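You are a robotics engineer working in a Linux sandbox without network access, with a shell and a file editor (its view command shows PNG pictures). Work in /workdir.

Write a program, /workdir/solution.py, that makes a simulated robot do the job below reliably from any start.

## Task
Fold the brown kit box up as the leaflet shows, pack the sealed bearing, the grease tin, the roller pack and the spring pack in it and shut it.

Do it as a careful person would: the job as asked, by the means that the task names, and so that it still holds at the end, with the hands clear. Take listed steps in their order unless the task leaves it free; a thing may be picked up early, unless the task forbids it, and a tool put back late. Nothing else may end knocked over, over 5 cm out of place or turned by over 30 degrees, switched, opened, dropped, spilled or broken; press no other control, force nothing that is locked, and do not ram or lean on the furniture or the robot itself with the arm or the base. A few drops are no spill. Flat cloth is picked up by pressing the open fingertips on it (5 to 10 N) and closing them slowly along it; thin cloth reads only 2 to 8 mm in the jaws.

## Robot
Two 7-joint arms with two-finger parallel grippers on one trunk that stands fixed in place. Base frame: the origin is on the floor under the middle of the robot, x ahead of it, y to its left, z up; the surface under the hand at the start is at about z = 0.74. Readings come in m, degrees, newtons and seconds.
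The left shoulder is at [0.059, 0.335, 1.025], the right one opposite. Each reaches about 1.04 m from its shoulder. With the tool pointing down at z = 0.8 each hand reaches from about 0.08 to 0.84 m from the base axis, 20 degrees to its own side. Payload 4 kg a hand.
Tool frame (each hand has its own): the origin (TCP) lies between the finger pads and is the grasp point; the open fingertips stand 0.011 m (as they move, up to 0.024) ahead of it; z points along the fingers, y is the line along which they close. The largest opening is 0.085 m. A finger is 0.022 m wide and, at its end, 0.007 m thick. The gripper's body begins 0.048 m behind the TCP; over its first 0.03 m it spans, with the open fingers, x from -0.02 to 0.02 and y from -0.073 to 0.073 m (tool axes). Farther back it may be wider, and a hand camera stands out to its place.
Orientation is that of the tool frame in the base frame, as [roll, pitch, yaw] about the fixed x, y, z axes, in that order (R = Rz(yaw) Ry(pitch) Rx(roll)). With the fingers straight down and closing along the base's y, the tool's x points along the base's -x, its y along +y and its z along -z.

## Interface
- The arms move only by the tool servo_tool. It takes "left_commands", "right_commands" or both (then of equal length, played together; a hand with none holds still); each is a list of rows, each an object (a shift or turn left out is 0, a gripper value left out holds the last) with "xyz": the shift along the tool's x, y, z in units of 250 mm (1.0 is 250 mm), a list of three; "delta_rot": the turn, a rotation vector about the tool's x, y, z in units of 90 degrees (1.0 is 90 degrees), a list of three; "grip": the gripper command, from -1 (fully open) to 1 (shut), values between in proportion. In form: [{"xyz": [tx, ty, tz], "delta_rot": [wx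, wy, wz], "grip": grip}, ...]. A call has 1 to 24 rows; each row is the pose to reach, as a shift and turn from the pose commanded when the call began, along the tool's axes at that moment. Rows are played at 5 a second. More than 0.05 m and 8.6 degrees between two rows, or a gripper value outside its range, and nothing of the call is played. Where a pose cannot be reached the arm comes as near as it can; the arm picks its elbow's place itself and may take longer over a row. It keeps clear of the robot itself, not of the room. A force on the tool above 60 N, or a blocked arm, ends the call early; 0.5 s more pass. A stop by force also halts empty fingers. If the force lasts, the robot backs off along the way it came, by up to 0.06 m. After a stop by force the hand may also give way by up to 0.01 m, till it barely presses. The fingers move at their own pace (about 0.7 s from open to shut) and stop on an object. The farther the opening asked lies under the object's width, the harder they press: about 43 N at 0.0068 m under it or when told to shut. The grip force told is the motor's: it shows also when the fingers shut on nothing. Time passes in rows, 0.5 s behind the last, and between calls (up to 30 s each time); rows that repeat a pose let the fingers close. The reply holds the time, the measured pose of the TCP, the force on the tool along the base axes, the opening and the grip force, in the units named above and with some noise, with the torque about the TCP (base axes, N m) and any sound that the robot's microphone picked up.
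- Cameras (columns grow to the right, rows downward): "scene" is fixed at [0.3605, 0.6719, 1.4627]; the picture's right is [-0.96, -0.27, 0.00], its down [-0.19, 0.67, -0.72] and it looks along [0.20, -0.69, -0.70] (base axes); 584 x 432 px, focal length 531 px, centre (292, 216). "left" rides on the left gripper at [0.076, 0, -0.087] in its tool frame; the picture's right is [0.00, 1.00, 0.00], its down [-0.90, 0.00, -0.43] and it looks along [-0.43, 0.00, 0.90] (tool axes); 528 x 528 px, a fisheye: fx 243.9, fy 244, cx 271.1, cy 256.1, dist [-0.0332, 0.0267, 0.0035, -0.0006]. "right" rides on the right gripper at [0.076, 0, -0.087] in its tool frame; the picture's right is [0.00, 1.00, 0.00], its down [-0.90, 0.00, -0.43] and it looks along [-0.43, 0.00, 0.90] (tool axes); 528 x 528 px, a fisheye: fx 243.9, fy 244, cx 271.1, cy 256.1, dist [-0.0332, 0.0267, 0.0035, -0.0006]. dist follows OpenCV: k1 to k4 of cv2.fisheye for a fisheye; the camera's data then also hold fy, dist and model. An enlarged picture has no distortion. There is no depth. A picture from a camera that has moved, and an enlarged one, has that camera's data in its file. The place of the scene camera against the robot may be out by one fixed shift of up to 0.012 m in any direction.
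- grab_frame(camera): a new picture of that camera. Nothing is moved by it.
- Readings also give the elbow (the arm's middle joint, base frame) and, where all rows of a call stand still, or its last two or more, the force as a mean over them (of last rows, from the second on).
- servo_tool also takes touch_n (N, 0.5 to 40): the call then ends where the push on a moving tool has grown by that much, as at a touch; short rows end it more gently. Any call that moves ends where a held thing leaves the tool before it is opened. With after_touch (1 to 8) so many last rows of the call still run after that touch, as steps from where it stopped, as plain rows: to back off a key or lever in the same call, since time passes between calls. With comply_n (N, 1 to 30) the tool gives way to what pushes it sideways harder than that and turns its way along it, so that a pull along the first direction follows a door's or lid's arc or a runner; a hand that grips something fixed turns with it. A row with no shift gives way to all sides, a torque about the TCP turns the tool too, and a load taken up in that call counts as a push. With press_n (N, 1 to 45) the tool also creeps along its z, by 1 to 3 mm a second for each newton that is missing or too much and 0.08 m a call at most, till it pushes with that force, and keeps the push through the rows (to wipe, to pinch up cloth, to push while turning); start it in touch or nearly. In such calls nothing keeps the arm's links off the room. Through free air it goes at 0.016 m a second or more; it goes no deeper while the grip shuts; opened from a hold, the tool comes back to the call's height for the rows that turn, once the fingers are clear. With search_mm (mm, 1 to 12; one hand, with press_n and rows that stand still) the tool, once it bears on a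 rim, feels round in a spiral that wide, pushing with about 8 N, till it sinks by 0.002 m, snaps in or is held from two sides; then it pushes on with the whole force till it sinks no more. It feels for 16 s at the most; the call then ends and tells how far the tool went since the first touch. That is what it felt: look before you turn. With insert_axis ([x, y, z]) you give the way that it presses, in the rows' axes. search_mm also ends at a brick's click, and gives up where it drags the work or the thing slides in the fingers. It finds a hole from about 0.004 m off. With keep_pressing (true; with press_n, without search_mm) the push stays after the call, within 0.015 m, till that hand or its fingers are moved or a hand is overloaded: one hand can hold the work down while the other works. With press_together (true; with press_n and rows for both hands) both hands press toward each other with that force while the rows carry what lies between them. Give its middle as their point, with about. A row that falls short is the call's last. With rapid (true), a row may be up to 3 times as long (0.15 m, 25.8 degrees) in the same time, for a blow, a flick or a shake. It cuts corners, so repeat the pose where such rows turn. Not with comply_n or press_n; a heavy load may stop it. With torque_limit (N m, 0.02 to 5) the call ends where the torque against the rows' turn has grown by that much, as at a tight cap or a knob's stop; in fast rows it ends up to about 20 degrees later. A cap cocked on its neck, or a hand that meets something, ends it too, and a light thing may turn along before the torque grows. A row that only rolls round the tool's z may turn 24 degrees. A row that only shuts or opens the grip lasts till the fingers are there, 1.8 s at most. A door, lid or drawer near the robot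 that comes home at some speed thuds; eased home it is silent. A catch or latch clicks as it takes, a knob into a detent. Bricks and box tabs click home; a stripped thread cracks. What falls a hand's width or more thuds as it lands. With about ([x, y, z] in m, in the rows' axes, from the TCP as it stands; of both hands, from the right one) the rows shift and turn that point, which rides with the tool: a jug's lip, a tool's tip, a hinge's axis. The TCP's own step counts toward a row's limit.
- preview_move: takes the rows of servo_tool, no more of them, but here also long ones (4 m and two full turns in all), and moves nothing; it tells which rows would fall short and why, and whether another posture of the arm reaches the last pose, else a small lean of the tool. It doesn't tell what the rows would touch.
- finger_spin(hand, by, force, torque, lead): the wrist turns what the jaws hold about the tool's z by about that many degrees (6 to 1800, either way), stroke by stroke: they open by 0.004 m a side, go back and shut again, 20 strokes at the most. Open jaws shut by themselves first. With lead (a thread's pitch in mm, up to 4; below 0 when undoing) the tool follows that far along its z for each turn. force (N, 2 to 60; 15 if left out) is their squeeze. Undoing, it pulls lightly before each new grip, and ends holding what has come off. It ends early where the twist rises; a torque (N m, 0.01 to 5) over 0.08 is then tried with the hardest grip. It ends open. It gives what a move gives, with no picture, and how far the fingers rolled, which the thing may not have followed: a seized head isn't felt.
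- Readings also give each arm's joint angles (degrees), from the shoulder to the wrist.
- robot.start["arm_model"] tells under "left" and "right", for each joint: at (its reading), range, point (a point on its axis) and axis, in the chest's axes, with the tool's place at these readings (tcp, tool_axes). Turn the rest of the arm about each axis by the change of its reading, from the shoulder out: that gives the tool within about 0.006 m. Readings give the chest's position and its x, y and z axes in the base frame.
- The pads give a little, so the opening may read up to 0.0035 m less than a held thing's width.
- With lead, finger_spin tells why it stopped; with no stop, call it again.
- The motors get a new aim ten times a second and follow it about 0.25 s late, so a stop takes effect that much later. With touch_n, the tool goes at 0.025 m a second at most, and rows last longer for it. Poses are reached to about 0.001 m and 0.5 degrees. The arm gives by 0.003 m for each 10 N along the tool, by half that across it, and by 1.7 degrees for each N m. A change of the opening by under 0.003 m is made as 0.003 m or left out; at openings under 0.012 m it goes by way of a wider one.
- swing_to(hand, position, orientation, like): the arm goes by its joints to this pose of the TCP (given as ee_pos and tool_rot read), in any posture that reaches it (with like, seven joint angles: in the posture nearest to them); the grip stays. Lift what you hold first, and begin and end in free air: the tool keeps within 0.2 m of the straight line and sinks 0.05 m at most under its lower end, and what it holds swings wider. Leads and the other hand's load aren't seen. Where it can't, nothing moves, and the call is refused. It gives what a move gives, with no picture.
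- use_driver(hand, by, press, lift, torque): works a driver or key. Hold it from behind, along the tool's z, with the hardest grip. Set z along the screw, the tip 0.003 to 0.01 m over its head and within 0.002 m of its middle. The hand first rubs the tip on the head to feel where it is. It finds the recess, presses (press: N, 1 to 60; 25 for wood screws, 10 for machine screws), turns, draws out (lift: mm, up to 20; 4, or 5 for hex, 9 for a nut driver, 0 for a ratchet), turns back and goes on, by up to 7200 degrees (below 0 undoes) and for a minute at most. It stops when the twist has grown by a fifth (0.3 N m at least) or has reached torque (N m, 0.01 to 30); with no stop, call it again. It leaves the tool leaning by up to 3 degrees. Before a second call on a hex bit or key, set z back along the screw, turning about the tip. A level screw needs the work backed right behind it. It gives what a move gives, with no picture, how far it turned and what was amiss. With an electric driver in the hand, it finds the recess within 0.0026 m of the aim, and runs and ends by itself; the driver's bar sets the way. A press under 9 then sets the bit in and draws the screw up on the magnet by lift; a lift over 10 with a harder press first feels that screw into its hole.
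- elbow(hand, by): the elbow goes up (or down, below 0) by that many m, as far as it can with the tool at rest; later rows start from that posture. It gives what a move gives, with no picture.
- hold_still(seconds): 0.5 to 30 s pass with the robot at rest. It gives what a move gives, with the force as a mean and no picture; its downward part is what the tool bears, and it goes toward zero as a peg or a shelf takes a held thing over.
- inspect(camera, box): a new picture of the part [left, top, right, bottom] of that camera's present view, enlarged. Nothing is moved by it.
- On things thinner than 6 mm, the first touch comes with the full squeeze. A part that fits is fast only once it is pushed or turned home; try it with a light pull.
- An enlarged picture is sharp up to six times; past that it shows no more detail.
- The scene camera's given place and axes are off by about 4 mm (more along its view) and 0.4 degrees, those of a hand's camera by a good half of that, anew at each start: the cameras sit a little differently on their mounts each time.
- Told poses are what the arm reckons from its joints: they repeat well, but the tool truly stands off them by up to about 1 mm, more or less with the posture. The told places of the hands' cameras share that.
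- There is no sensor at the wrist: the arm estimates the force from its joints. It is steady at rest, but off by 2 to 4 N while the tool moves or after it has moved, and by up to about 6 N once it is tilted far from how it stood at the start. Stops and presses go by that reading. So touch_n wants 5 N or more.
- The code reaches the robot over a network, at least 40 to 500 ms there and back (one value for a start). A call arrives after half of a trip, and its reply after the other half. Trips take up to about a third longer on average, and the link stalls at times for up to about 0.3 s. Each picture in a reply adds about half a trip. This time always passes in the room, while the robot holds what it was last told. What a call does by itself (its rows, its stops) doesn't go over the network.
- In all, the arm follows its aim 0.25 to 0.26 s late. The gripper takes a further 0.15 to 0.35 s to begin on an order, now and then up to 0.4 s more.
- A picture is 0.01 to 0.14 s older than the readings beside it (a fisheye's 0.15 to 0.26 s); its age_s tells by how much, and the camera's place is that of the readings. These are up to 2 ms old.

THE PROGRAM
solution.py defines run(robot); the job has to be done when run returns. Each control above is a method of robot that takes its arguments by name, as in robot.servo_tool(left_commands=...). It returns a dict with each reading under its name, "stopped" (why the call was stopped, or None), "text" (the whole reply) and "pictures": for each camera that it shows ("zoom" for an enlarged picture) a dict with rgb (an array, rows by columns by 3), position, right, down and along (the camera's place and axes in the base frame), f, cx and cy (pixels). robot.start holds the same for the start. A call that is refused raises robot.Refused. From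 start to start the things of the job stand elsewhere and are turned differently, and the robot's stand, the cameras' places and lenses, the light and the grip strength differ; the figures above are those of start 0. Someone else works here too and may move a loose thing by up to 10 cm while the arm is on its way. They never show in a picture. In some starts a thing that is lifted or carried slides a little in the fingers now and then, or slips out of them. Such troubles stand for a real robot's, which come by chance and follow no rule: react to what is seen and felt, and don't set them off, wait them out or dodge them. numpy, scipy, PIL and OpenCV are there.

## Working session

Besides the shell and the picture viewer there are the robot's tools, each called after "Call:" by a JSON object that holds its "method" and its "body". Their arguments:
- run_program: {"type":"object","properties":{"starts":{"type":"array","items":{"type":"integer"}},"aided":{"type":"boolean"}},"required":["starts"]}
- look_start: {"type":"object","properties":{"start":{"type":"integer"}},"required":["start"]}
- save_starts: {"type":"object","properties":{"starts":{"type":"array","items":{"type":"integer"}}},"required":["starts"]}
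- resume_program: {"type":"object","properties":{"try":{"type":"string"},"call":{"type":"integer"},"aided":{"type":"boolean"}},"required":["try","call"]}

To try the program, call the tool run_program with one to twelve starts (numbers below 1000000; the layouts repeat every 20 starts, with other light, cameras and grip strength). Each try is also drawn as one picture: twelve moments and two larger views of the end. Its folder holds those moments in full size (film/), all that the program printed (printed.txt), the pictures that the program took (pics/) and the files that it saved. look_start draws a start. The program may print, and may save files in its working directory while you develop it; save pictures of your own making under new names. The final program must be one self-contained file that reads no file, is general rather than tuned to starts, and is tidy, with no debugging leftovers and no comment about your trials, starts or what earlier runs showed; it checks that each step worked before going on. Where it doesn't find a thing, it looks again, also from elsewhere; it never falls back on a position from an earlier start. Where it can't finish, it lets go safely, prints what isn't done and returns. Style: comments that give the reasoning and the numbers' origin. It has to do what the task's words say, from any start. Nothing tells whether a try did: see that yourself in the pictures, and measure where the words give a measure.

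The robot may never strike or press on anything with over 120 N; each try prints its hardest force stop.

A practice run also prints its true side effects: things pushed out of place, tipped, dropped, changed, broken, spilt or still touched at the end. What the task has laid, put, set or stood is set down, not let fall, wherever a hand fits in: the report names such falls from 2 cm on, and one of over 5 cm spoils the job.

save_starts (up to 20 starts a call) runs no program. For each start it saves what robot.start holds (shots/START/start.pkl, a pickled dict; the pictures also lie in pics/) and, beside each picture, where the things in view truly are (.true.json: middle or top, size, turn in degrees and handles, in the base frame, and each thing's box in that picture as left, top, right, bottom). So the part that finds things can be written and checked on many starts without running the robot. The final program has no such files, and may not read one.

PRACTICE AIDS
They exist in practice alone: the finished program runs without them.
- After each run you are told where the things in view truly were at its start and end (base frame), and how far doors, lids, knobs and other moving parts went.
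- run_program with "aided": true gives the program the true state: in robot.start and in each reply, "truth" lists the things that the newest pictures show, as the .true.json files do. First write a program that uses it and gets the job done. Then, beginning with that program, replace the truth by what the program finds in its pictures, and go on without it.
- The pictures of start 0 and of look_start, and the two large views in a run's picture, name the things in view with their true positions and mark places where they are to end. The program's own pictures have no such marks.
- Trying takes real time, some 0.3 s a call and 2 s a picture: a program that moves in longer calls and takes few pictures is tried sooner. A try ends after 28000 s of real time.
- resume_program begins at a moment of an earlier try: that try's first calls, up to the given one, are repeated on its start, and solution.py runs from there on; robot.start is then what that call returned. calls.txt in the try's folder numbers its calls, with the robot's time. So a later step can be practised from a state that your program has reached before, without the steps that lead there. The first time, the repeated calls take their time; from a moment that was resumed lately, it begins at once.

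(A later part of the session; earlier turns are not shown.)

Call:
{"method": "resume_program", "body": {"try": "041_start10", "call": 483, "aided": true}}

```text
start 10: the program ran to its end; ended at 601 s after 54 calls; force stops 0; side effects: none; picture: runs/042_start10/film.png
truly, at the start (base frame, m): brown kit box middle [0.488, 0.03, 0.741], turned -170.0 degrees; sealed bearing middle [0.623, 0.344, 0.749], turned -6.0 degrees; brown kit box inside top [0.489, 0.029, 0.743], turned -170.0 degrees; grease tin middle [0.513, 0.323, 0.75], turned -162.0 degrees; roller pack middle [0.538, -0.351, 0.751], turned 155.0 degrees; spring pack middle [0.738, -0.27, 0.751], turned -7.0 degrees; brown kit box inner wall middle [0.459, 0.194, 0.741], turned to 0.0 degrees (shut 90.0, open 0.0); brown kit box wall top middle [0.464, 0.167, 0.741], turned to -0.0 degrees (shut 90.0, open 0.0); brown kit box front wall middle [0.469, 0.14, 0.741], turned to -0.0 degrees (shut 90.0, open 0.0); brown kit box left front ear middle [0.573, 0.16, 0.741], turned to -0.0 degrees (shut 90.0, open 0.0); brown kit box right front ear middle [0.364, 0.122, 0.741], turned to -0.0 degrees (shut 90.0, open 0.0); brown kit box right back ear middle [0.404, -0.097, 0.741], turned to 0.0 degrees (shut 90.0, open 0.0); brown kit box right lid wing middle [0.433, -0.204, 0.741], turned to 0.0 degrees (shut 90.0, open 0.0); brown kit box back wall middle [0.508, -0.079, 0.741], turned to -0.0 degrees (shut 90.0, open 0.0); brown kit box lid middle [0.527, -0.183, 0.741], turned to 0.0 degrees (shut 90.0, open 0.0); brown kit box left side middle [0.593, 0.049, 0.741], turned to 0.0 degrees (shut 90.0, open 0.0)
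truly, at the end (base frame, m): brown kit box middle [0.501, 0.08, 0.741], turned 180.0 degrees; sealed bearing middle [0.528, 0.102, 0.752], turned -6.0 degrees; grease tin middle [0.471, 0.103, 0.753], turned -162.0 degrees; roller pack middle [0.47, 0.043, 0.754], turned -180.0 degrees; brown kit box left lid wing middle [0.579, 0.075, 0.812], turned to 87.1 degrees (shut 90.0, open 0.0); brown kit box right lid wing middle [0.423, 0.075, 0.812], turned to 87.2 degrees (shut 90.0, open 0.0); brown kit box left side middle [0.582, 0.08, 0.766], turned to 89.2 degrees (shut 90.0, open 0.0); brown kit box right side middle [0.419, 0.08, 0.766], turned to 89.3 degrees (shut 90.0, open 0.0); brown kit box lid flap middle [0.501, 0.154, 0.856], turned to 52.1 degrees (shut 90.0, open 0.0); brown kit box lid middle [0.501, 0.064, 0.828], turned to 65.5 degrees (shut 90.0, open 0.0); brown kit box wall top middle [0.501, 0.163, 0.791], turned to 90.2 degrees (shut 90.0, open 0.0); brown kit box inner wall middle [0.501, 0.159, 0.766], turned to 89.0 degrees (shut 90.0, open 0.0); brown kit box front wall middle [0.501, 0.167, 0.766], turned to 89.4 degrees (shut 90.0, open 0.0); brown kit box back wall middle [0.5, -0.008, 0.766], turned to 87.4 degrees (shut 90.0, open 0.0); box leaflet middle [0.86, 0.067, 0.873], turned -83.0 degrees
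truly, parts that move: brown kit box inner wall turns from 90 (shut) to 0 (open) degrees: 0 at the start, 0 to 89 on the way, 89 at the end; brown kit box wall top turns from 90 (shut) to 0 (open) degrees: -0 at the start, -0 to 90.2 on the way, 90.2 at the end; brown kit box front wall turns from 90 (shut) to 0 (open) degrees: -0 at the start, -0 to 89.4 on the way, 89.4 at the end; brown kit box left front ear turns from 90 (shut) to 0 (open) degrees: -0 at the start, -0 to 89.6 on the way, 89.6 at the end; brown kit box right front ear turns from 90 (shut) to 0 (open) degrees: -0 at the start, -0 to 89.6 on the way, 89.6 at the end; brown kit box right back ear turns from 90 (shut) to 0 (open) degrees: 0 at the start, 0 to 96.5 on the way, 96.4 at the end; brown kit box right lid wing turns from 90 (shut) to 0 (open) degrees: 0 at the start, 0 to 93.3 on the way, 87.2 at the end; brown kit box back wall turns from 90 (shut) to 0 (open) degrees: -0 at the start, -0 to 90.6 on the way, 87.4 at the end
  T  ([0.501, 0.08], 0.0, 0) B=44 Lw=48 lid=20 flap=52 Rw=48
at [3.4, 2.3, 0.2] [2.4, 1.3, 0.2]
  T  ([0.501, 0.08], 0.0, 0) B=44 Lw=48 lid=20 flap=52 Rw=48
112,60,20 [1.7, 1.4, -0.7] [1.0, -1.3, -0.7]
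  T  ([0.501, 0.08], 0.0, 0) B=58 Lw=48 lid=22 flap=52 Rw=48
112,78,20 [1.4, 0.9, -0.2] [1.6, -1.1, -1.0]
  T  ([0.501, 0.08], 0.0, 0) B=72 Lw=48 lid=27 flap=52 Rw=50
100,80,20 [-0.9, -0.6, -1.7] [4.1, -1.7, -0.2]
  T  ([0.501, 0.08], 0.0, 0) B=75 Lw=64 lid=28 flap=52 Rw=67
91,82,20 [-2.0, 1.4, -0.5] [5.3, -1.8, -0.1]
  T  ([0.501, 0.08], 0.0, 0) B=77 Lw=81 lid=28 flap=52 Rw=82
85.5,84,20 [-2.7, 2.0, 1.1] [7.6, -2.4, -0.1]
  T  ([0.501, 0.08], 0.0, 0) B=79 Lw=91 lid=27 flap=52 Rw=93
85.5,90,30 [-4.2, 1.0, -1.4] [6.3, -2.3, 1.3]
  T  ([0.501, 0.08], 0.0, 0) B=86 Lw=91 lid=36 flap=52 Rw=93
85.5,90,42 [-4.6, 1.1, 1.8] [5.7, -1.1, 1.0]
  T  ([0.501, 0.08], 0.0, 0) Lw=92 lid=46 flap=52 Rw=93
85.5,90,52 [-1.4, 0.8, 0.4] [5.5, -0.8, 1.1]
  T  ([0.501, 0.08], 0.0, 0) Lw=91 lid=56 flap=52 Rw=93
85.5,90,62 [-2.3, 1.7, -0.7] [5.6, 0.4, 1.7]
  T  ([0.501, 0.08], 0.0, 0) B=87 Lw=92 lid=66 flap=52 Rw=92
open [2.9, 1.2, 1.1] [0.0, 0.8, -0.8]
  T  ([0.501, 0.08], 0.0, 0) B=87 Lw=87 lid=66 flap=52 Rw=87
open [1.4, 1.8, -1.0] [1.3, 1.2, 0.0]
  T  ([0.501, 0.08], 0.0, 0) B=87 Lw=87 lid=66 flap=52 Rw=87
```

```bash
cd /workdir && ls && tail -3 runs/042_start10/calls.txt && wc -l *.py
```

```text
__pycache__
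dry.py
e1.py
hm.py
lay.py
lib.py
lid.py
mk.sh
mont.py
pics
rc.py
rect.py
runs
shots
solution.py
start0
tab.py
tab2.py
top.py
tray.py
true_poses.json
535 600.0 s grab_frame
536 600.3 s grab_frame
537 600.5 s grab_frame
   78 dry.py
   13 e1.py
   13 hm.py
   26 lay.py
  140 lib.py
   78 lid.py
   17 mont.py
   13 rc.py
   12 rect.py
  312 solution.py
   18 tab.py
   27 tab2.py
    8 top.py
   81 tray.py
  836 total
```

```bash
cd /workdir && cat lib.py && cat tray.py
```

```text
import numpy as np, cv2, math, time
from scipy.spatial.transform import Rotation as Rot
np.set_printoptions(precision=4,suppress=True,linewidth=160)
def rpy(r): return Rot.from_euler('xyz', r, degrees=True).as_matrix()
DOWN=np.array([[-1.,0,0],[0,1,0],[0,0,-1]])
def Rz(d): return Rot.from_euler('z',d,degrees=True).as_matrix()
def Ry(d): return Rot.from_euler('y',d,degrees=True).as_matrix()
def Rx(d): return Rot.from_euler('x',d,degrees=True).as_matrix()
HANDS=('left','right'); ONLY=None
def grip_of(w): return float(np.clip(1-2*w/0.085,-1,1))
class B:
    def __init__(s,robot):
        s.r=robot; s.last=robot.start; s.p={}; s.R={}; s.g={}
        for h in HANDS:
            s.sync(h); s.g[h]=grip_of(s.last[h+'_opening'])
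        s.T={}; s.carry=False
    def sync(s,h):
        s.p[h]=np.array(s.last[h+'_ee_pos']); s.R[h]=rpy(s.last[h+'_tool_rot'])
    def swing(s,h,p,R,like=None):
        kw={} if like is None else dict(like=list(map(float,like)))
        s.last=s.r.swing_to(hand=h,position=list(map(float,p)),orientation=list(Rot.from_matrix(R).as_euler('xyz',degrees=True)),**kw)
        s.p[h]=np.array(p,float); s.R[h]=R
        s.show(h,'swing')
    def move(s,step=0.03,turn=7,settle=0,**kw):
        """left=[(p,R,g),...]; waypoints of both hands are paired"""
        W={h:kw.pop(h) for h in HANDS if h in kw}
        n=max(len(w) for w in W.values())
        seq={h:[] for h in W}; cur={h:(s.p[h],s.R[h],s.g[h]) for h in W}
        for i in range(n):
            tgt={}
            for h in W:
                w=W[h][min(i,len(W[h])-1)]
                tgt[h]=(np.array(w[0],float),w[1],cur[h][2] if len(w)<3 or w[2] is None else w[2])
            k=1
            for h in W:
                k=max(k,int(np.ceil(max(np.linalg.norm(tgt[h][0]-cur[h][0])/step,Rot.from_matrix(cur[h][1].T@tgt[h][1]).magnitude()*57.3/turn)-1e-6)))
            for h in W:
                w=Rot.from_matrix(cur[h][1].T@tgt[h][1]).as_rotvec()
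                for j in range(1,k+1):
                    f=j/k
                    seq[h].append((cur[h][0]+(tgt[h][0]-cur[h][0])*f,cur[h][1]@Rot.from_rotvec(w*f).as_matrix(),cur[h][2]+(tgt[h][2]-cur[h][2])*f))
                cur[h]=tgt[h]
        for h in W: seq[h]+=[seq[h][-1]]*settle
        N=len(next(iter(seq.values()))); i=0
        G=min(gap(*[seq[h][k] if h in W else (s.p[h],s.R[h],s.g[h]) for h in HANDS]) for k in range(N))
        if G<0.012:
            import traceback; print('  GAP %.0f'%(G*1000),[f'{f.name}:{f.lineno}' for f in traceback.extract_stack()[-3:-1]])
            if G<-0.004 and not (type(s.r).__name__=='Dry'): raise RuntimeError('gap')
        while i<N:
            j=i; rows={h:[] for h in W}
            while j<N and j-i<24 and all(Rot.from_matrix(s.R[h].T@seq[h][j][1]).magnitude()<2.8 for h in W):
                for h in W:
                    p,R,g=seq[h][j]
                    row=dict(xyz=list(s.R[h].T@(p-s.p[h])/0.25),delta_rot=list(Rot.from_matrix(s.R[h].T@R).as_rotvec(degrees=True)/90))
                    if abs(g-s.g[h])>1e-9: row['grip']=float(np.clip(g,-1,1))
                    rows[h].append(row)
                j+=1
            s.last=s.r.servo_tool(**{h+'_commands':rows[h] for h in W},**kw)
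            for h in W: s.p[h],s.R[h],s.g[h]=seq[h][j-1]
            if s.last['stopped']:
                print('STOP',s.last['stopped'])
                for h in W: s.sync(h)
                if 'left the tool' in s.last['stopped'] and not s.carry:
                    return s.move(step=step,turn=turn,settle=settle,**{h:[x for x in seq[h][max(i,0):] ][-1:] for h in W},**kw)
                if 'touch_n' not in kw: raise RuntimeError('stopped')
                return False
            extra=[l for l in s.last['text'].split('\n') if l and not l.startswith(('stops so','left_','right_','chest','clock','left joints','right joints','truth'))]
            if extra: print('   TXT',extra)
            i=j
        return True
    def show(s,h,tag=''):
        L=s.last
        if (type(s.r).__name__=='Dry'): return
        print(f"{tag} t={L['clock']} {h} err",((np.array(L[h+'_ee_pos'])-s.p[h])*1000).round(1),'rot',round(Rot.from_matrix(s.R[h].T@rpy(L[h+'_tool_rot'])).magnitude()*57.3,1),'F',L[h+'_contact_force'],'w',round(L[h+'_opening']*1000,1),*(['q',np.round(L[h+'_joint angles']).astype(int)] if tag in('swing','q') else []))
    def truth(s,cams=('scene',),tag='',quiet=False):
        T={}
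        for c in cams:
            r=s.r.grab_frame(camera=c) if isinstance(c,str) else s.r.inspect(camera=c[0],box=c[1])
            for t in r['truth'] if isinstance(r['truth'],list) else r['truth']['things']: T[t['name'].replace('brown kit box ','')]=t
        s.T.update(T); s.keep(T)
        if not quiet and not (type(s.r).__name__=='Dry'):
            b=T.get('brown kit box')
            print('  T',tag,(b['centre'][:2],round(s.yaw,1),b['tilt']) if b else None,' '.join(f"{SHORT.get(n,n)}={t['now']:.0f}" for n,t in sorted(T.items()) if 'now' in t and abs(t['now'])>1.5 and (ONLY is None or SHORT.get(n,n) in ONLY)))
        return T
    def keep(s,T):
        if 'brown kit box' in T:
            b=T['brown kit box']; s.c=np.array([b['centre'][0],b['centre'][1],0.74]); s.yaw=(b['yaw']%360)-180
            for n in ('front wall','back wall'):
                if n in T:
                    a=np.array(T[n]['axis'])*(1 if n[0]=='f' else -1); s.yaw=(s.yaw+math.degrees(math.atan2(a[1],a[0])))/2; break
    def W(s,u,v,z): return s.c+Rz(s.yaw)@np.array([u,v,z])/1000
    def tip(s,uvz,Rb,w=0.0,side=0,dx=0):
        """pose that puts the fingertip (mid, or pad-face end of finger side=+-1) at uvz (mm, box frame); w opening in mm"""
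        R=Rz(s.yaw)@Rb
        return (s.W(*uvz)-R@np.array([dx,side*w/2,tipz(w)])/1000,R,grip_of(w/1000))
def tipz(w):
    return 11+ (math.sqrt(57.15**2-(w/2-5.3)**2)-math.sqrt(57.15**2-(42.5-5.3)**2))*0.95
SHORT={'left side':'Ls','right side':'Rs','left front ear':'Lf','right front ear':'Rf','left back ear':'Lb','right back ear':'Rb','front wall':'F','wall top':'T','inner wall':'I','back wall':'B','lid':'lid','lid flap':'flap','left lid wing':'Lw','right lid wing':'Rw'}
def hold(b,h,uvz,Rb,F,w=0.0,side=0,n=3):
    """press the fingertip down at uvz until the force on the tool is F (box axes)"""
    u,v,z=uvz
    b.move(**{h:[b.tip((u,v,z+10),Rb,w,side)]},settle=0)
    b.move(**{h:[b.tip((u,v,z-3),Rb,w,side)]},settle=2,step=0.005)
    Fw=Rz(b.yaw)@np.array(F,float)
    for i in range(n):
        e=np.array(b.last[h+'_contact_force'])-Fw
        b.move(**{h:[(b.p[h]+e/2500,b.R[h])]},settle=2,step=0.005)
    b.show(h,'hold')
def ori(az,lu=0,lv=0): return Ry(lu)@Rx(-lv)@Rz(az-180)@DOWN
def sind(a): return math.sin(math.radians(a))
def cosd(a): return math.cos(math.radians(a))
def press(b,h,uv,Rb,F,z=3,n=2):
    """closed fingertip presses at uv with force F (box axes)"""
    u,v=uv
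    lift=7*abs(Rb[2,1])+11*abs(Rb[2,0])
    b.move(**{h:[b.tip((u,v,z+lift+6),Rb)]},settle=2)
    tare=np.array(b.last[h+'_contact_force'])
    b.move(**{h:[b.tip((u,v,z+lift-F[2]/4),Rb)]},settle=2,step=0.005)
    Fw=Rz(b.yaw)@np.array(F,float)
    for i in range(n):
        e=np.array(b.last[h+'_contact_force'])-tare-Fw
        b.move(**{h:[(b.p[h]+e/1800,b.R[h])]},settle=2,step=0.005)
    b.show(h,'press')
def rise(b,h,z):
    p=b.p[h].copy(); p[2]=0.74+z/1000
    return (p,b.R[h])
def hand_spheres(w):
    t=tipz(w); S=[]
    for s in (1,-1):
        y=w/2
        S+=[(x,s*(y+3.5),t-z,7) for x in(-5,5) for z in (5,16,28)]
        S+=[(0,s*(y+11),t-42,15),(0,s*(y*.75+24),t-62,16),(0,s*(y*.35+42),-65,17),(0,s*(46+y*.35),-80,15)]
    S+=[(0,0,-80,34),(0,0,-105,39),(0,0,-135,40)]+[(0,0,z,42) for z in (-165,-195,-225,-255,-285)]+[(0,0,-309,52)]
    S+=[(82,0,-100,27),(55,0,-122,18),(-42,0,-112,26)]+[(56,y,-157,25) for y in (-26,0,26)]
    return np.array(S,float)/1000
def world_spheres(p,R,g):
    S=hand_spheres((1-g)*42.5); return S[:,:3]@R.T+p,S[:,3]
def gap(a,c):
    A,ra=world_spheres(*a);C,rc=world_spheres(*c)
    return (np.linalg.norm(A[:,None]-C[None],axis=2)-ra[:,None]-rc[None]).min()
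def ready(b):
    b.swing('left',b.W(-20,120,240),Rz(b.yaw)@ori(90),[20,25,0,105,0,45,-108])
    b.swing('right',b.W(0,-150,240),Rz(b.yaw)@ori(0),[15,25,0,105,0,45,15])
def side(b,s):
    Rh=ori(0,-s*10,-35)
    Rl=ori(90,s*3)
    b.move(left=[b.tip((s*137,120,120),Rl,85,s)],right=[b.tip((-s*40,-70,110),Rh)],step=0.045)
    b.move(left=[b.tip((s*137,0,60),Rl,85,s)],right=[b.tip((-s*40,0,50),Rh)],step=0.045)
    press(b,'right',(-s*40,0),Rh,(-s*4,0,24))
    b.move(left=[b.tip((s*137,0,6),Rl,85,s)])
    b.move(left=[b.tip((s*137,0,-2),Rl,85,s),b.tip((s*121,0,-3),Rl,85,s)],settle=1,step=0.005); b.show('left','pre')
    arc=[b.tip((s*(81.5+r*cosd(a)),0,-1+r*sind(a)),Rl,85,s) for a,r in ((10,40),(20,40),(30,40.5),(45,41.5),(58,42.5),(70,43.5))]
    b.move(left=arc,step=0.005); b.show('left','lift')
    b.move(left=[b.tip((s*135,0,43),Rl,85,s),b.tip((s*135,0,60),Rl,85,s)],step=0.02)
    b.move(left=[b.tip((s*140,0,60),Rl,0)],settle=1)
    b.truth(['left'])
    b.move(left=[b.tip((s*137,0,15),Rl,0)])
    A=lambda a,r=37: b.tip((s*(81.5+r*cosd(a)+7+1.5*sind(a)),0,1.5+r*sind(a)-1.5*cosd(a)),Rl)
    b.move(left=[A(35,40),A(55,39),A(70,38),A(90),A(110),A(128),A(145),A(160),A(177)],step=0.007,settle=1); b.show('left','over'); b.truth(['left'])
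    b.move(left=[A(150),A(128),A(110),A(90),b.tip((s*105,0,42),Rl),b.tip((s*105,0,90),Rl)],step=0.015); b.truth(['left'])
    b.move(left=[b.tip((s*105,120,120),Rl)],right=[b.tip((-s*40,-70,110),Rh)],step=0.045)
def ear(b,h,s,e):
    """s=+1 far, e=+1 front"""
    R=ori(90*e); w=44; z=26; inner=-s*e
    P=lambda i,o,w=w,z=z: b.tip((s*(81.5-i),e*(83+o),z),R,w,inner)   # pad face of inner finger: i inward of the hinge, o beyond it
    b.move(**{h:[P(-42,14,z=85),P(-42,14)]})
    b.move(**{h:[P(-25,30),P(-6,40),P(14,36),P(27,20),P(29,0),P(22,-18)]},step=0.01); b.truth([h])
    b.move(**{h:[P(17,-21,30),P(12,-22,19),P(7.5,-22,9)]},step=0.004,settle=2); b.show(h,'pinch'); b.truth([h])
    b.move(**{h:[P(22,-16,40),P(29,2,44),P(27,22,44),P(27,22,44,85)]},step=0.015); b.truth([h])
def ears(b,e):
    h,o=('left','right') if e>0 else ('right','left')
    Rh=ori(0,0,-e*20)
    b.move(**{h:[b.tip((-80,e*140,130),ori(90*e),52)],o:[b.tip((0,-e*100,130),Rh)]},step=0.045)
    b.move(**{o:[b.tip((0,-e*50,80),Rh)]})
    press(b,o,(0,-e*50),Rh,(0,0,20),n=1)
    for s in (-1,1): ear(b,h,s,e)
    b.move(**{h:[b.tip((0,e*140,130),ori(90*e),52)],o:[b.tip((0,-e*60,90),Rh)]},step=0.045)
    b.move(**{o:[b.tip((0,-e*110,130),Rh)]},step=0.045)
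def span(b,pi,po):
    """pad-face ends of the inner and outer finger at (v,z)"""
    d=np.array(po,float)-pi; w=np.hypot(*d); lean=math.degrees(math.atan2(-d[1],d[0]))
    return b.tip((0,po[0],po[1]),ori(0,0,lean),min(w,85),-1)
def tipmeas(b,h,w,side):
    L=b.last; p=np.array(L[h+'_ee_pos'])+rpy(L[h+'_tool_rot'])@np.array([0,side*w/2,tipz(w)])/1000
    return Rz(-b.yaw)@(p-b.c)*1000
def front_lift(b):
    Rh=ori(0,0,-25); Rl=ori(0,0,3)   # tool y=-v: outer finger is side -1
    b.move(left=[b.tip((0,196,110),Rl,85,-1)],right=[b.tip((0,-30,90),Rh)],step=0.045)
    press(b,'right',(0,-30),Rh,(0,3,24))
    L=lambda v,z: b.tip((0,v,z),Rl,85,-1)
    b.move(left=[L(196,6)])
    b.move(left=[L(196,-1),L(180,-1.5)],settle=2,step=0.005); b.show('left','pre')
    e=tipmeas(b,'left',85,-1); print('edge',e); d=e[1]-188.5
    b.move(left=[L(v+d,z) for v,z in ((180,8),(178,16),(174,24),(168,34))],step=0.005); b.show('left','top'); b.truth(['left'])
    b.move(left=[L(v+d,z) for v,z in ((174,26),(180,18),(184,14),(192,14),(200,14))],step=0.004); b.truth(['left'])
def front_up(b):
    O=lambda v,z,l: b.tip((0,v,z),ori(0,0,l),34,-1)
    b.move(left=[O(200,14,30)],settle=1); b.move(left=[O(198,3.5,30),O(181,3.5,30)],step=0.008); b.show('left','scoop'); b.truth(['left'])
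    for a,l in ((10,30),(20,28),(35,25),(50,20),(70,15),(88,10)):
        b.move(left=[O(86.5+89*cosd(a),1.5+89*sind(a),l)],step=0.01); b.show('left',f'{a}'); b.truth(['left'])
    for v,z in ((72,87),(60,78),(54,70)):
        b.move(left=[O(v,z,5)],step=0.008); b.show('left',f'{v},{z}'); b.truth(['left'])
    b.move(left=[O(62,80,5),O(80,88,5),O(110,86,5),O(140,78,5),O(155,74,5),O(155,125,5)],step=0.012); b.truth(['left'])
def hold_sides(b):
    Rn=ori(-90)
    b.move(right=[b.tip((0,-35,90),ori(0,0,-25))]); b.move(right=[b.tip((0,-84,90),Rn,85)])
    b.move(right=[b.tip((0,-84,z),Rn,w) for z,w in ((58,85),(44,85),(38,78),(33,72))],step=0.006,settle=2); b.show('right','hold'); b.truth(['right'])
def front_roll(b):
    b.move(left=[span(b,(130,130),(165,60))]); b.move(left=[span(b,(115,110),(145,32))]); b.truth(['left'])
    for pi,po in (((63,106),(87,36)),((62,80),(87,34)),((56,68),(87,33)),((52,56),(87,32)),((52,45),(87,30)),((55,36),(87,27)),((61,28),(87,24)),((68,23),(87,21)),((75,20),(87,19)),((81,18),(86,18))):
        b.move(left=[span(b,pi,po)],step=0.008,settle=2); b.show('left',f'{pi}'); b.truth(['left'])
        if b.last['left_contact_force'][2]>30 or b.last['left_opening']*1000>np.hypot(pi[0]-po[0],pi[1]-po[1])+15: return
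    b.move(left=[span(b,(68,18),(98,18))],settle=3); b.truth(['left'])
def front_over(b):
    R=ori(0,0,10)
    C=lambda v,z: b.tip((0,v,z),R,0)
    b.move(left=[C(165,125)],settle=2); b.move(left=[C(165,62)])
    for v,z in ((130,76),(100,84),(75,84),(58,72),(50,56),(48,44),(50,34),(55,26)):
        b.move(left=[C(v,z)],step=0.008); b.show('left',f'{v},{z}'); b.truth(['left'])
        if b.last['left_contact_force'][2]>25: break
    b.move(left=[C(48,46),C(52,60),C(66,74),C(90,82),C(120,82),C(135,82),C(135,125)],step=0.012); b.truth(['left'])
```

```bash
cd /workdir && cat lid.py && cat e1.py && cat mk.sh mont.py rc.py top.py
```

```text
def wall_grip(b,u=0,z=22,lu=0):
    R=ori(0,lu)
    b.move(left=[b.tip((u,83,90),R,40)]); b.move(left=[b.tip((u,83,z),R,40)])
    b.move(left=[b.tip((u,83,z),R,8)],settle=1); b.move(left=[(b.p['left'],b.R['left'],1)],settle=2); b.show('left','grip')
def drag(b,x,y,yaw):
    c=np.array([x,y,.74]); Q=Rz(yaw-b.yaw)
    b.move(left=[(c+Q@(b.p['left']-b.c),Q@b.R['left'])],step=0.02,turn=4,settle=2); b.c=c; b.yaw=yaw
def wall_release(b):
    b.move(left=[(b.p['left'],b.R['left'],grip_of(.04))],settle=2); b.move(left=[rise(b,'left',110)])
def flat_flap(b,h,hinge,n,L,Rb,side,pre=9.5):
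    """hinge (u,v), outward normal n"""
    hinge=np.array(hinge,float); n=np.array(n,float)
    P=lambda d,z,w=85: b.tip((*(hinge+n*d),z),Rb,w,side if w else 0)
    b.move(**{h:[P(L+8,70)]}); b.move(**{h:[P(L+8,6)]})
    b.move(**{h:[P(L+8,-2),P(L-pre,-3)]},settle=1,step=0.005); b.show(h,'pre')
    r=L-pre+1
    b.move(**{h:[P((r+k)*cosd(a),-1+(r+k)*sind(a)) for a,k in ((10,0),(20,0),(30,.5),(45,1.5),(58,2.5),(70,3.5))]},step=0.004); b.show(h,'lift'); b.truth([h])
    b.move(**{h:[P(L*.8,L*.8),P(L+8,L*.8),P(L+8,60)]},step=0.01)
    b.move(**{h:[P(L+10,60,0)]},settle=1); b.truth([h])
    b.move(**{h:[P(L+8,10,0)]})
    A=lambda a,r=L-9: P(r*cosd(a)+7+1.5*sind(a),1.5+r*sind(a)-1.5*cosd(a),0)
    b.move(**{h:[A(35),A(55),A(70),A(90),A(110),A(128),A(145),A(160),A(177),P(-L+15,4,0)]},step=0.007,settle=1); b.show(h,'over'); b.truth([h])
    b.move(**{h:[A(150),A(128),A(110),A(90),P(15,35,0),P(15,90,0)]},step=0.015); b.truth([h])
def chain(a,l,s,n=0):
    """(v,z) of the point s along the lid, n off its inner face, back wall at a, lid crease at l"""
    v=-86.5-49*cosd(a); z=1.5+49*sind(a); t=a+l
    return v-s*cosd(t)+n*sind(t), z+s*sind(t)+n*cosd(t)
def repinch(b,s):
    h='right';e=-1;R=ori(90*e); w=44; z=26; inner=-s*e
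    P=lambda i,o,w=w,z=z: b.tip((s*(81.5-i),e*(83+o),z),R,w,inner)
    b.move(**{h:[P(27,30,z=85),P(27,30)]})
    b.move(**{h:[P(29,0),P(22,-18)]},step=0.01)
    b.move(**{h:[P(17,-21,30),P(12,-22,19),P(7.5,-22,9)]},step=0.004,settle=2); b.show(h,'pinch'); b.truth([h])
    b.move(**{h:[P(22,-16,40),P(29,2,44),P(27,22,44),P(27,22,44,85)]},step=0.015); b.truth([h])
def tilt(b,a,p0,R0):
    piv=b.W(0,88,0); Q=Rz(b.yaw)@Rx(-a)@Rz(-b.yaw)
    return (piv+Q@(p0-piv),Q@R0)
def raise_lid(b,s=175):
    p0,R0=b.p['left'],b.R['left']; R=ori(0,0,-45)
    b.move(left=[tilt(b,9,p0,R0)],right=[b.tip((0,-365,110),R,0)],turn=3)
    b.move(right=[b.tip((0,-360,14),R,0),b.tip((0,-135.5-s,14),R,0)]); b.truth(['right','left','scene'])
    b.move(left=[(p0,R0)],right=[b.tip((0,*chain(12,0,s,-9)),R,0)],turn=3,settle=1); b.truth(['right','left','scene'])
    for a,lean in ((25,-45),(45,-40),(65,-30),(80,-25),(96,-20)):
        b.move(right=[b.tip((0,*chain(a,0,s,-9)),ori(0,0,lean),0)],settle=1,step=.015); b.show('right',f'{a}'); b.truth(['left','scene','right'])
def wing_pose(b,sg,a,th,s=128,w=0,ao=None,beta=15,d=20):
    o=a if ao is None else ao
    S=np.array([0,-cosd(o),sind(o)]); N=np.array([0,sind(o),cosd(o)]); Wd=np.array([sg*cosd(th),0,0])+N*sind(th)
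    z=-(S*cosd(beta)+Wd*sind(beta)); x=sg*(Wd*cosd(beta)-S*sind(beta))
    R=np.array([x,np.cross(z,x),z]).T
    return b.tip(np.array([sg*77,*chain(a,0,128)])+Wd*d-z*(s-128),R,w)
def fold_wing(b,sg,rest=42,a=60):
    b.move(right=[wing_pose(b,sg,rest,0,215,70,a)]); b.truth(['right'])
    b.move(right=[wing_pose(b,sg,rest,0,128,70,a),wing_pose(b,sg,a,0,128,30)],step=.02); b.truth(['right'])
    b.move(right=[wing_pose(b,sg,a,0,128,0)],settle=2); b.show('right','q'); b.truth(['right'])
    for th in (30,60,95,50):
        b.move(right=[wing_pose(b,sg,a,th)],turn=5,settle=1); b.show('right',f'{th}'); b.truth(['right','left'])
    b.move(right=[wing_pose(b,sg,a,50,w=40)],settle=1);b.move(right=[wing_pose(b,sg,rest,50,128,50,a),wing_pose(b,sg,rest,50,215,50,a)]); b.truth(['right','left'])
def flap_pose(b,a,th,d=15,w=0,ao=None,u=-25):
    t=(a if ao is None else ao)+th
    return b.tip((u,*(np.array(chain(a,0,163))+d*np.array([-cosd(t),sind(t)]))),ori(0,0,t-90),w)
def fold_flap(b,rest=42):
    b.move(right=[flap_pose(b,rest,0,90,85,45)]); b.truth(['right'])
    b.move(right=[flap_pose(b,rest,0,15,85,45),flap_pose(b,55,0,15,30)],step=.02)
    b.move(right=[flap_pose(b,55,0)],settle=2); b.show('right','q'); b.truth(['right'])
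    for a,th in ((50,25),(42,50),(36,75),(30,105),(30,75),(30,52)):
        b.move(right=[flap_pose(b,a,th)],turn=5,settle=1); b.show('right',f'{th}'); b.truth(['right','left'])
    b.move(right=[flap_pose(b,30,52,w=40)],settle=1); b.move(right=[flap_pose(b,30,52,90,40)]); b.truth(['right','left','scene'])
def pack(b,h,name,uv,width):
    t=b.T[name]; c=np.array(t['centre']); 
    az=0 if width>40 else (t['yaw']+90)%180-90
    R=ori(az); at=lambda z,w:(np.array([c[0],c[1],.74+(z+tipz(width))/1000]),R,grip_of(w/1000))
    b.move(**{h:[at(200,width+24)]},step=.04); b.move(**{h:[at(60,width+24)]},settle=3); f0=b.last[h+'_mean force'][2]
    b.move(**{h:[at(5,width+24)]}); b.move(**{h:[at(5,width-8)]},settle=3); b.show(h,'grip')
    b.move(**{h:[at(60,width-8)]},settle=4); print(name,'weight',f0-b.last[h+'_mean force'][2])
    b.move(**{h:[at(200,width-8)]})
    R=Rz(b.yaw)@ori(0); c=b.W(*uv,0)
    b.move(**{h:[at(200,width-8)]},step=.04); b.move(**{h:[at(20,width-8),at(8,width-8)]},settle=1); b.show(h,'put')
    b.move(**{h:[at(8,width+7)]},settle=2); b.move(**{h:[at(200,width+7)]}); b.truth([h])
ONLY=("B","lid","Lw","Rw","flap")
def run(robot):
    b=B(robot); b.truth(['left','right','scene'])
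    Rl=ori(0,-13,0); Rr=ori(0,13,-20)
    def both(u,v,z): return dict(left=[b.tip((-u,v,z),Rl,0)],right=[b.tip((u,v,z),Rr,0)])
    def go(u,v,z,**k): b.move(**both(u,v,z),**k)
    c0=b.c.copy()
    def look(tag): print(tag,b.last['left_contact_force'],b.last['right_contact_force']); b.truth(['left','right','scene']); b.c=c0; b.yaw=0
    v,z=chain(44,20,115,0)
    b.move(left=[b.tip((-130,-60,260),Rl,0)],right=[b.tip((130,v,260),Rr,0)]); go(130,v,260); go(130,v,z); go(112,v,z); look('at')
    for u,a,l,n in ((112,60,20,18),(112,78,20,18),(100,80,20,24),(91,82,20,28),(85.5,84,20,29),(85.5,90,30,29),(85.5,90,42,29),(85.5,90,52,29),(85.5,90,62,29)):
        v,z=chain(a,l,115,n); go(u,v,z,step=.008,settle=1); look(f'{u},{a},{l}')
    go(100,v,z,step=.006,settle=1); look('open'); go(105,v,z+30,step=.01,settle=5); look('open')
#!/bin/bash
cat lib.py "$@" > solution.py; python3 -m py_compile solution.py
import cv2,numpy as np,sys,glob
# mont.py run cols size [crop l,t,r,b] names...
run=glob.glob(f'runs/{int(sys.argv[1]):03d}_*')[0]; cols=int(sys.argv[2]); size=int(sys.argv[3]); a=sys.argv[4:]
crop=None
if ',' in a[0]: crop=list(map(int,a[0].split(','))); a=a[1:]
fs=[]
for n in a: fs+=sorted(glob.glob(f'{run}/pics/{n}.png')+glob.glob(f'{run}/{n}.png'))
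ims=[]
for f in fs:
    i=cv2.imread(f)
    if crop: i=i[crop[1]:crop[3],crop[0]:crop[2]]
    i=cv2.resize(i,(size,int(size*i.shape[0]/i.shape[1])),interpolation=cv2.INTER_AREA if size<i.shape[1] else cv2.INTER_CUBIC)
    cv2.putText(i,f.split('/')[-1][:-4],(3,14),0,.45,(0,0,255),1); ims.append(i)
H=max(i.shape[0] for i in ims)
ims=[cv2.copyMakeBorder(i,0,H-i.shape[0],0,0,0) for i in ims]
while len(ims)%cols: ims.append(ims[0]*0)
cv2.imwrite('pics/a.png',np.vstack([np.hstack(ims[k:k+cols]) for k in range(0,len(ims),cols)]))
import cv2,json,sys,numpy as np,glob
from top import proj
# rc.py picture cx cy yaw z u0 u1 v0 v1 scale
f=sys.argv[1]; cx,cy,yaw,z,u0,u1,v0,v1,k=map(float,sys.argv[2:])
c=json.load(open(f[:-4]+'.json')); im=cv2.imread(f)
U,V=np.meshgrid(np.arange(u0,u1,1/k),np.arange(v1,v0,-1/k)); a=np.radians(yaw)
X=np.stack([cx+(U*np.cos(a)-V*np.sin(a))/1000,cy+(U*np.sin(a)+V*np.cos(a))/1000,U*0+.74+z/1000],-1)
x,y=proj(c,X); o=cv2.remap(im,x.astype('f4'),y.astype('f4'),cv2.INTER_CUBIC)
for u in range(int(np.ceil(u0/20))*20,int(u1),20):
    cv2.putText(o,str(u),(int((u-u0)*k)-10,12),0,.4,(0,0,255))
    for v in range(int(np.ceil(v0/20))*20,int(v1),20):
        cv2.drawMarker(o,(int((u-u0)*k),int((v1-v)*k)),(255,0,0),cv2.MARKER_CROSS,5); cv2.putText(o,str(v),(0,int((v1-v)*k)+4),0,.4,(0,0,255))
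cv2.imwrite('pics/a.png',o)
import cv2,json,numpy as np,pickle
TP=json.load(open('true_poses.json'))
def proj(c,X):
    d=X-np.array(c['position']); x=d@np.array(c['right']);y=d@np.array(c['down']);z=d@np.array(c['along'])
    if c.get('model')=='fisheye':
        r=np.hypot(x,y);t=np.arctan2(r,z);k=c['dist'];td=t*(1+k[0]*t**2+k[1]*t**4+k[2]*t**6+k[3]*t**8)
        return c['cx']+c['f']*td*x/r,c['cy']+c['fy']*td*y/r
    return c['cx']+c['f']*x/z,c['cy']+c['f']*y/z
```

View /workdir/start0/pics/000_scene.png

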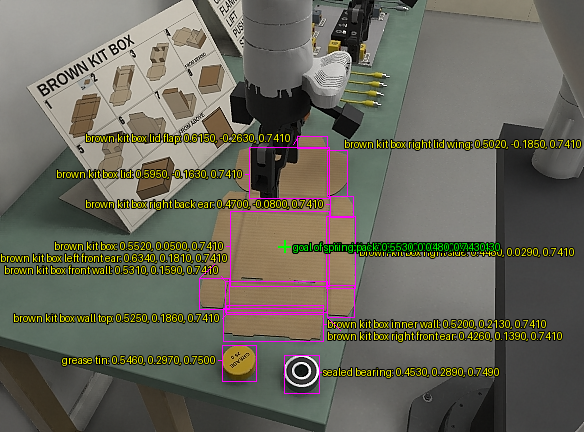

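```bash
cd /workdir && ls runs/042_start10 runs/042_start10/film && ls runs/042_start10/pics | tail -8 && tail -20 runs/042_start10/printed.txt && python3 mont.py 42 3 520 $(ls runs/042_start10/pics | grep png | tail -3 | sed 's/.png//'); nproc; free -g
```

```text
runs/042_start10:
calls.txt
film
film.png
pics
printed.txt
solution.py

runs/042_start10/film:
00_531s.png
01_560s.png
02_574s.png
03_578s.png
04_580s.png
05_584s.png
06_586s.png
07_591s.png
08_593s.png
09_595s.png
10_600s.png
11_601s.png
592_scene.json
592_scene.png
594_left.json
594_left.png
595_right.json
595_right.png
596_scene.json
596_scene.png
112,78,20 [1.4, 0.9, -0.2] [1.6, -1.1, -1.0]
  T  ([0.501, 0.08], 0.0, 0) B=72 Lw=48 lid=27 flap=52 Rw=50
100,80,20 [-0.9, -0.6, -1.7] [4.1, -1.7, -0.2]
  T  ([0.501, 0.08], 0.0, 0) B=75 Lw=64 lid=28 flap=52 Rw=67
91,82,20 [-2.0, 1.4, -0.5] [5.3, -1.8, -0.1]
  T  ([0.501, 0.08], 0.0, 0) B=77 Lw=81 lid=28 flap=52 Rw=82
85.5,84,20 [-2.7, 2.0, 1.1] [7.6, -2.4, -0.1]
  T  ([0.501, 0.08], 0.0, 0) B=79 Lw=91 lid=27 flap=52 Rw=93
85.5,90,30 [-4.2, 1.0, -1.4] [6.3, -2.3, 1.3]
  T  ([0.501, 0.08], 0.0, 0) B=86 Lw=91 lid=36 flap=52 Rw=93
85.5,90,42 [-4.6, 1.1, 1.8] [5.7, -1.1, 1.0]
  T  ([0.501, 0.08], 0.0, 0) Lw=92 lid=46 flap=52 Rw=93
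85.5,90,52 [-1.4, 0.8, 0.4] [5.5, -0.8, 1.1]
  T  ([0.501, 0.08], 0.0, 0) Lw=91 lid=56 flap=52 Rw=93
85.5,90,62 [-2.3, 1.7, -0.7] [5.6, 0.4, 1.7]
  T  ([0.501, 0.08], 0.0, 0) B=87 Lw=92 lid=66 flap=52 Rw=92
open [2.9, 1.2, 1.1] [0.0, 0.8, -0.8]
  T  ([0.501, 0.08], 0.0, 0) B=87 Lw=87 lid=66 flap=52 Rw=87
open [1.4, 1.8, -1.0] [1.3, 1.2, 0.0]
  T  ([0.501, 0.08], 0.0, 0) B=87 Lw=87 lid=66 flap=52 Rw=87
2
               total        used        free      shared  buff/cache   available
Mem:               3           0           3           0           0           3
Swap:              0           0           0
```

```bash
cd /workdir && python3 mont.py 42 3 520 594_left 595_right 596_scene film/11_601s
```

```text
(no output)
```

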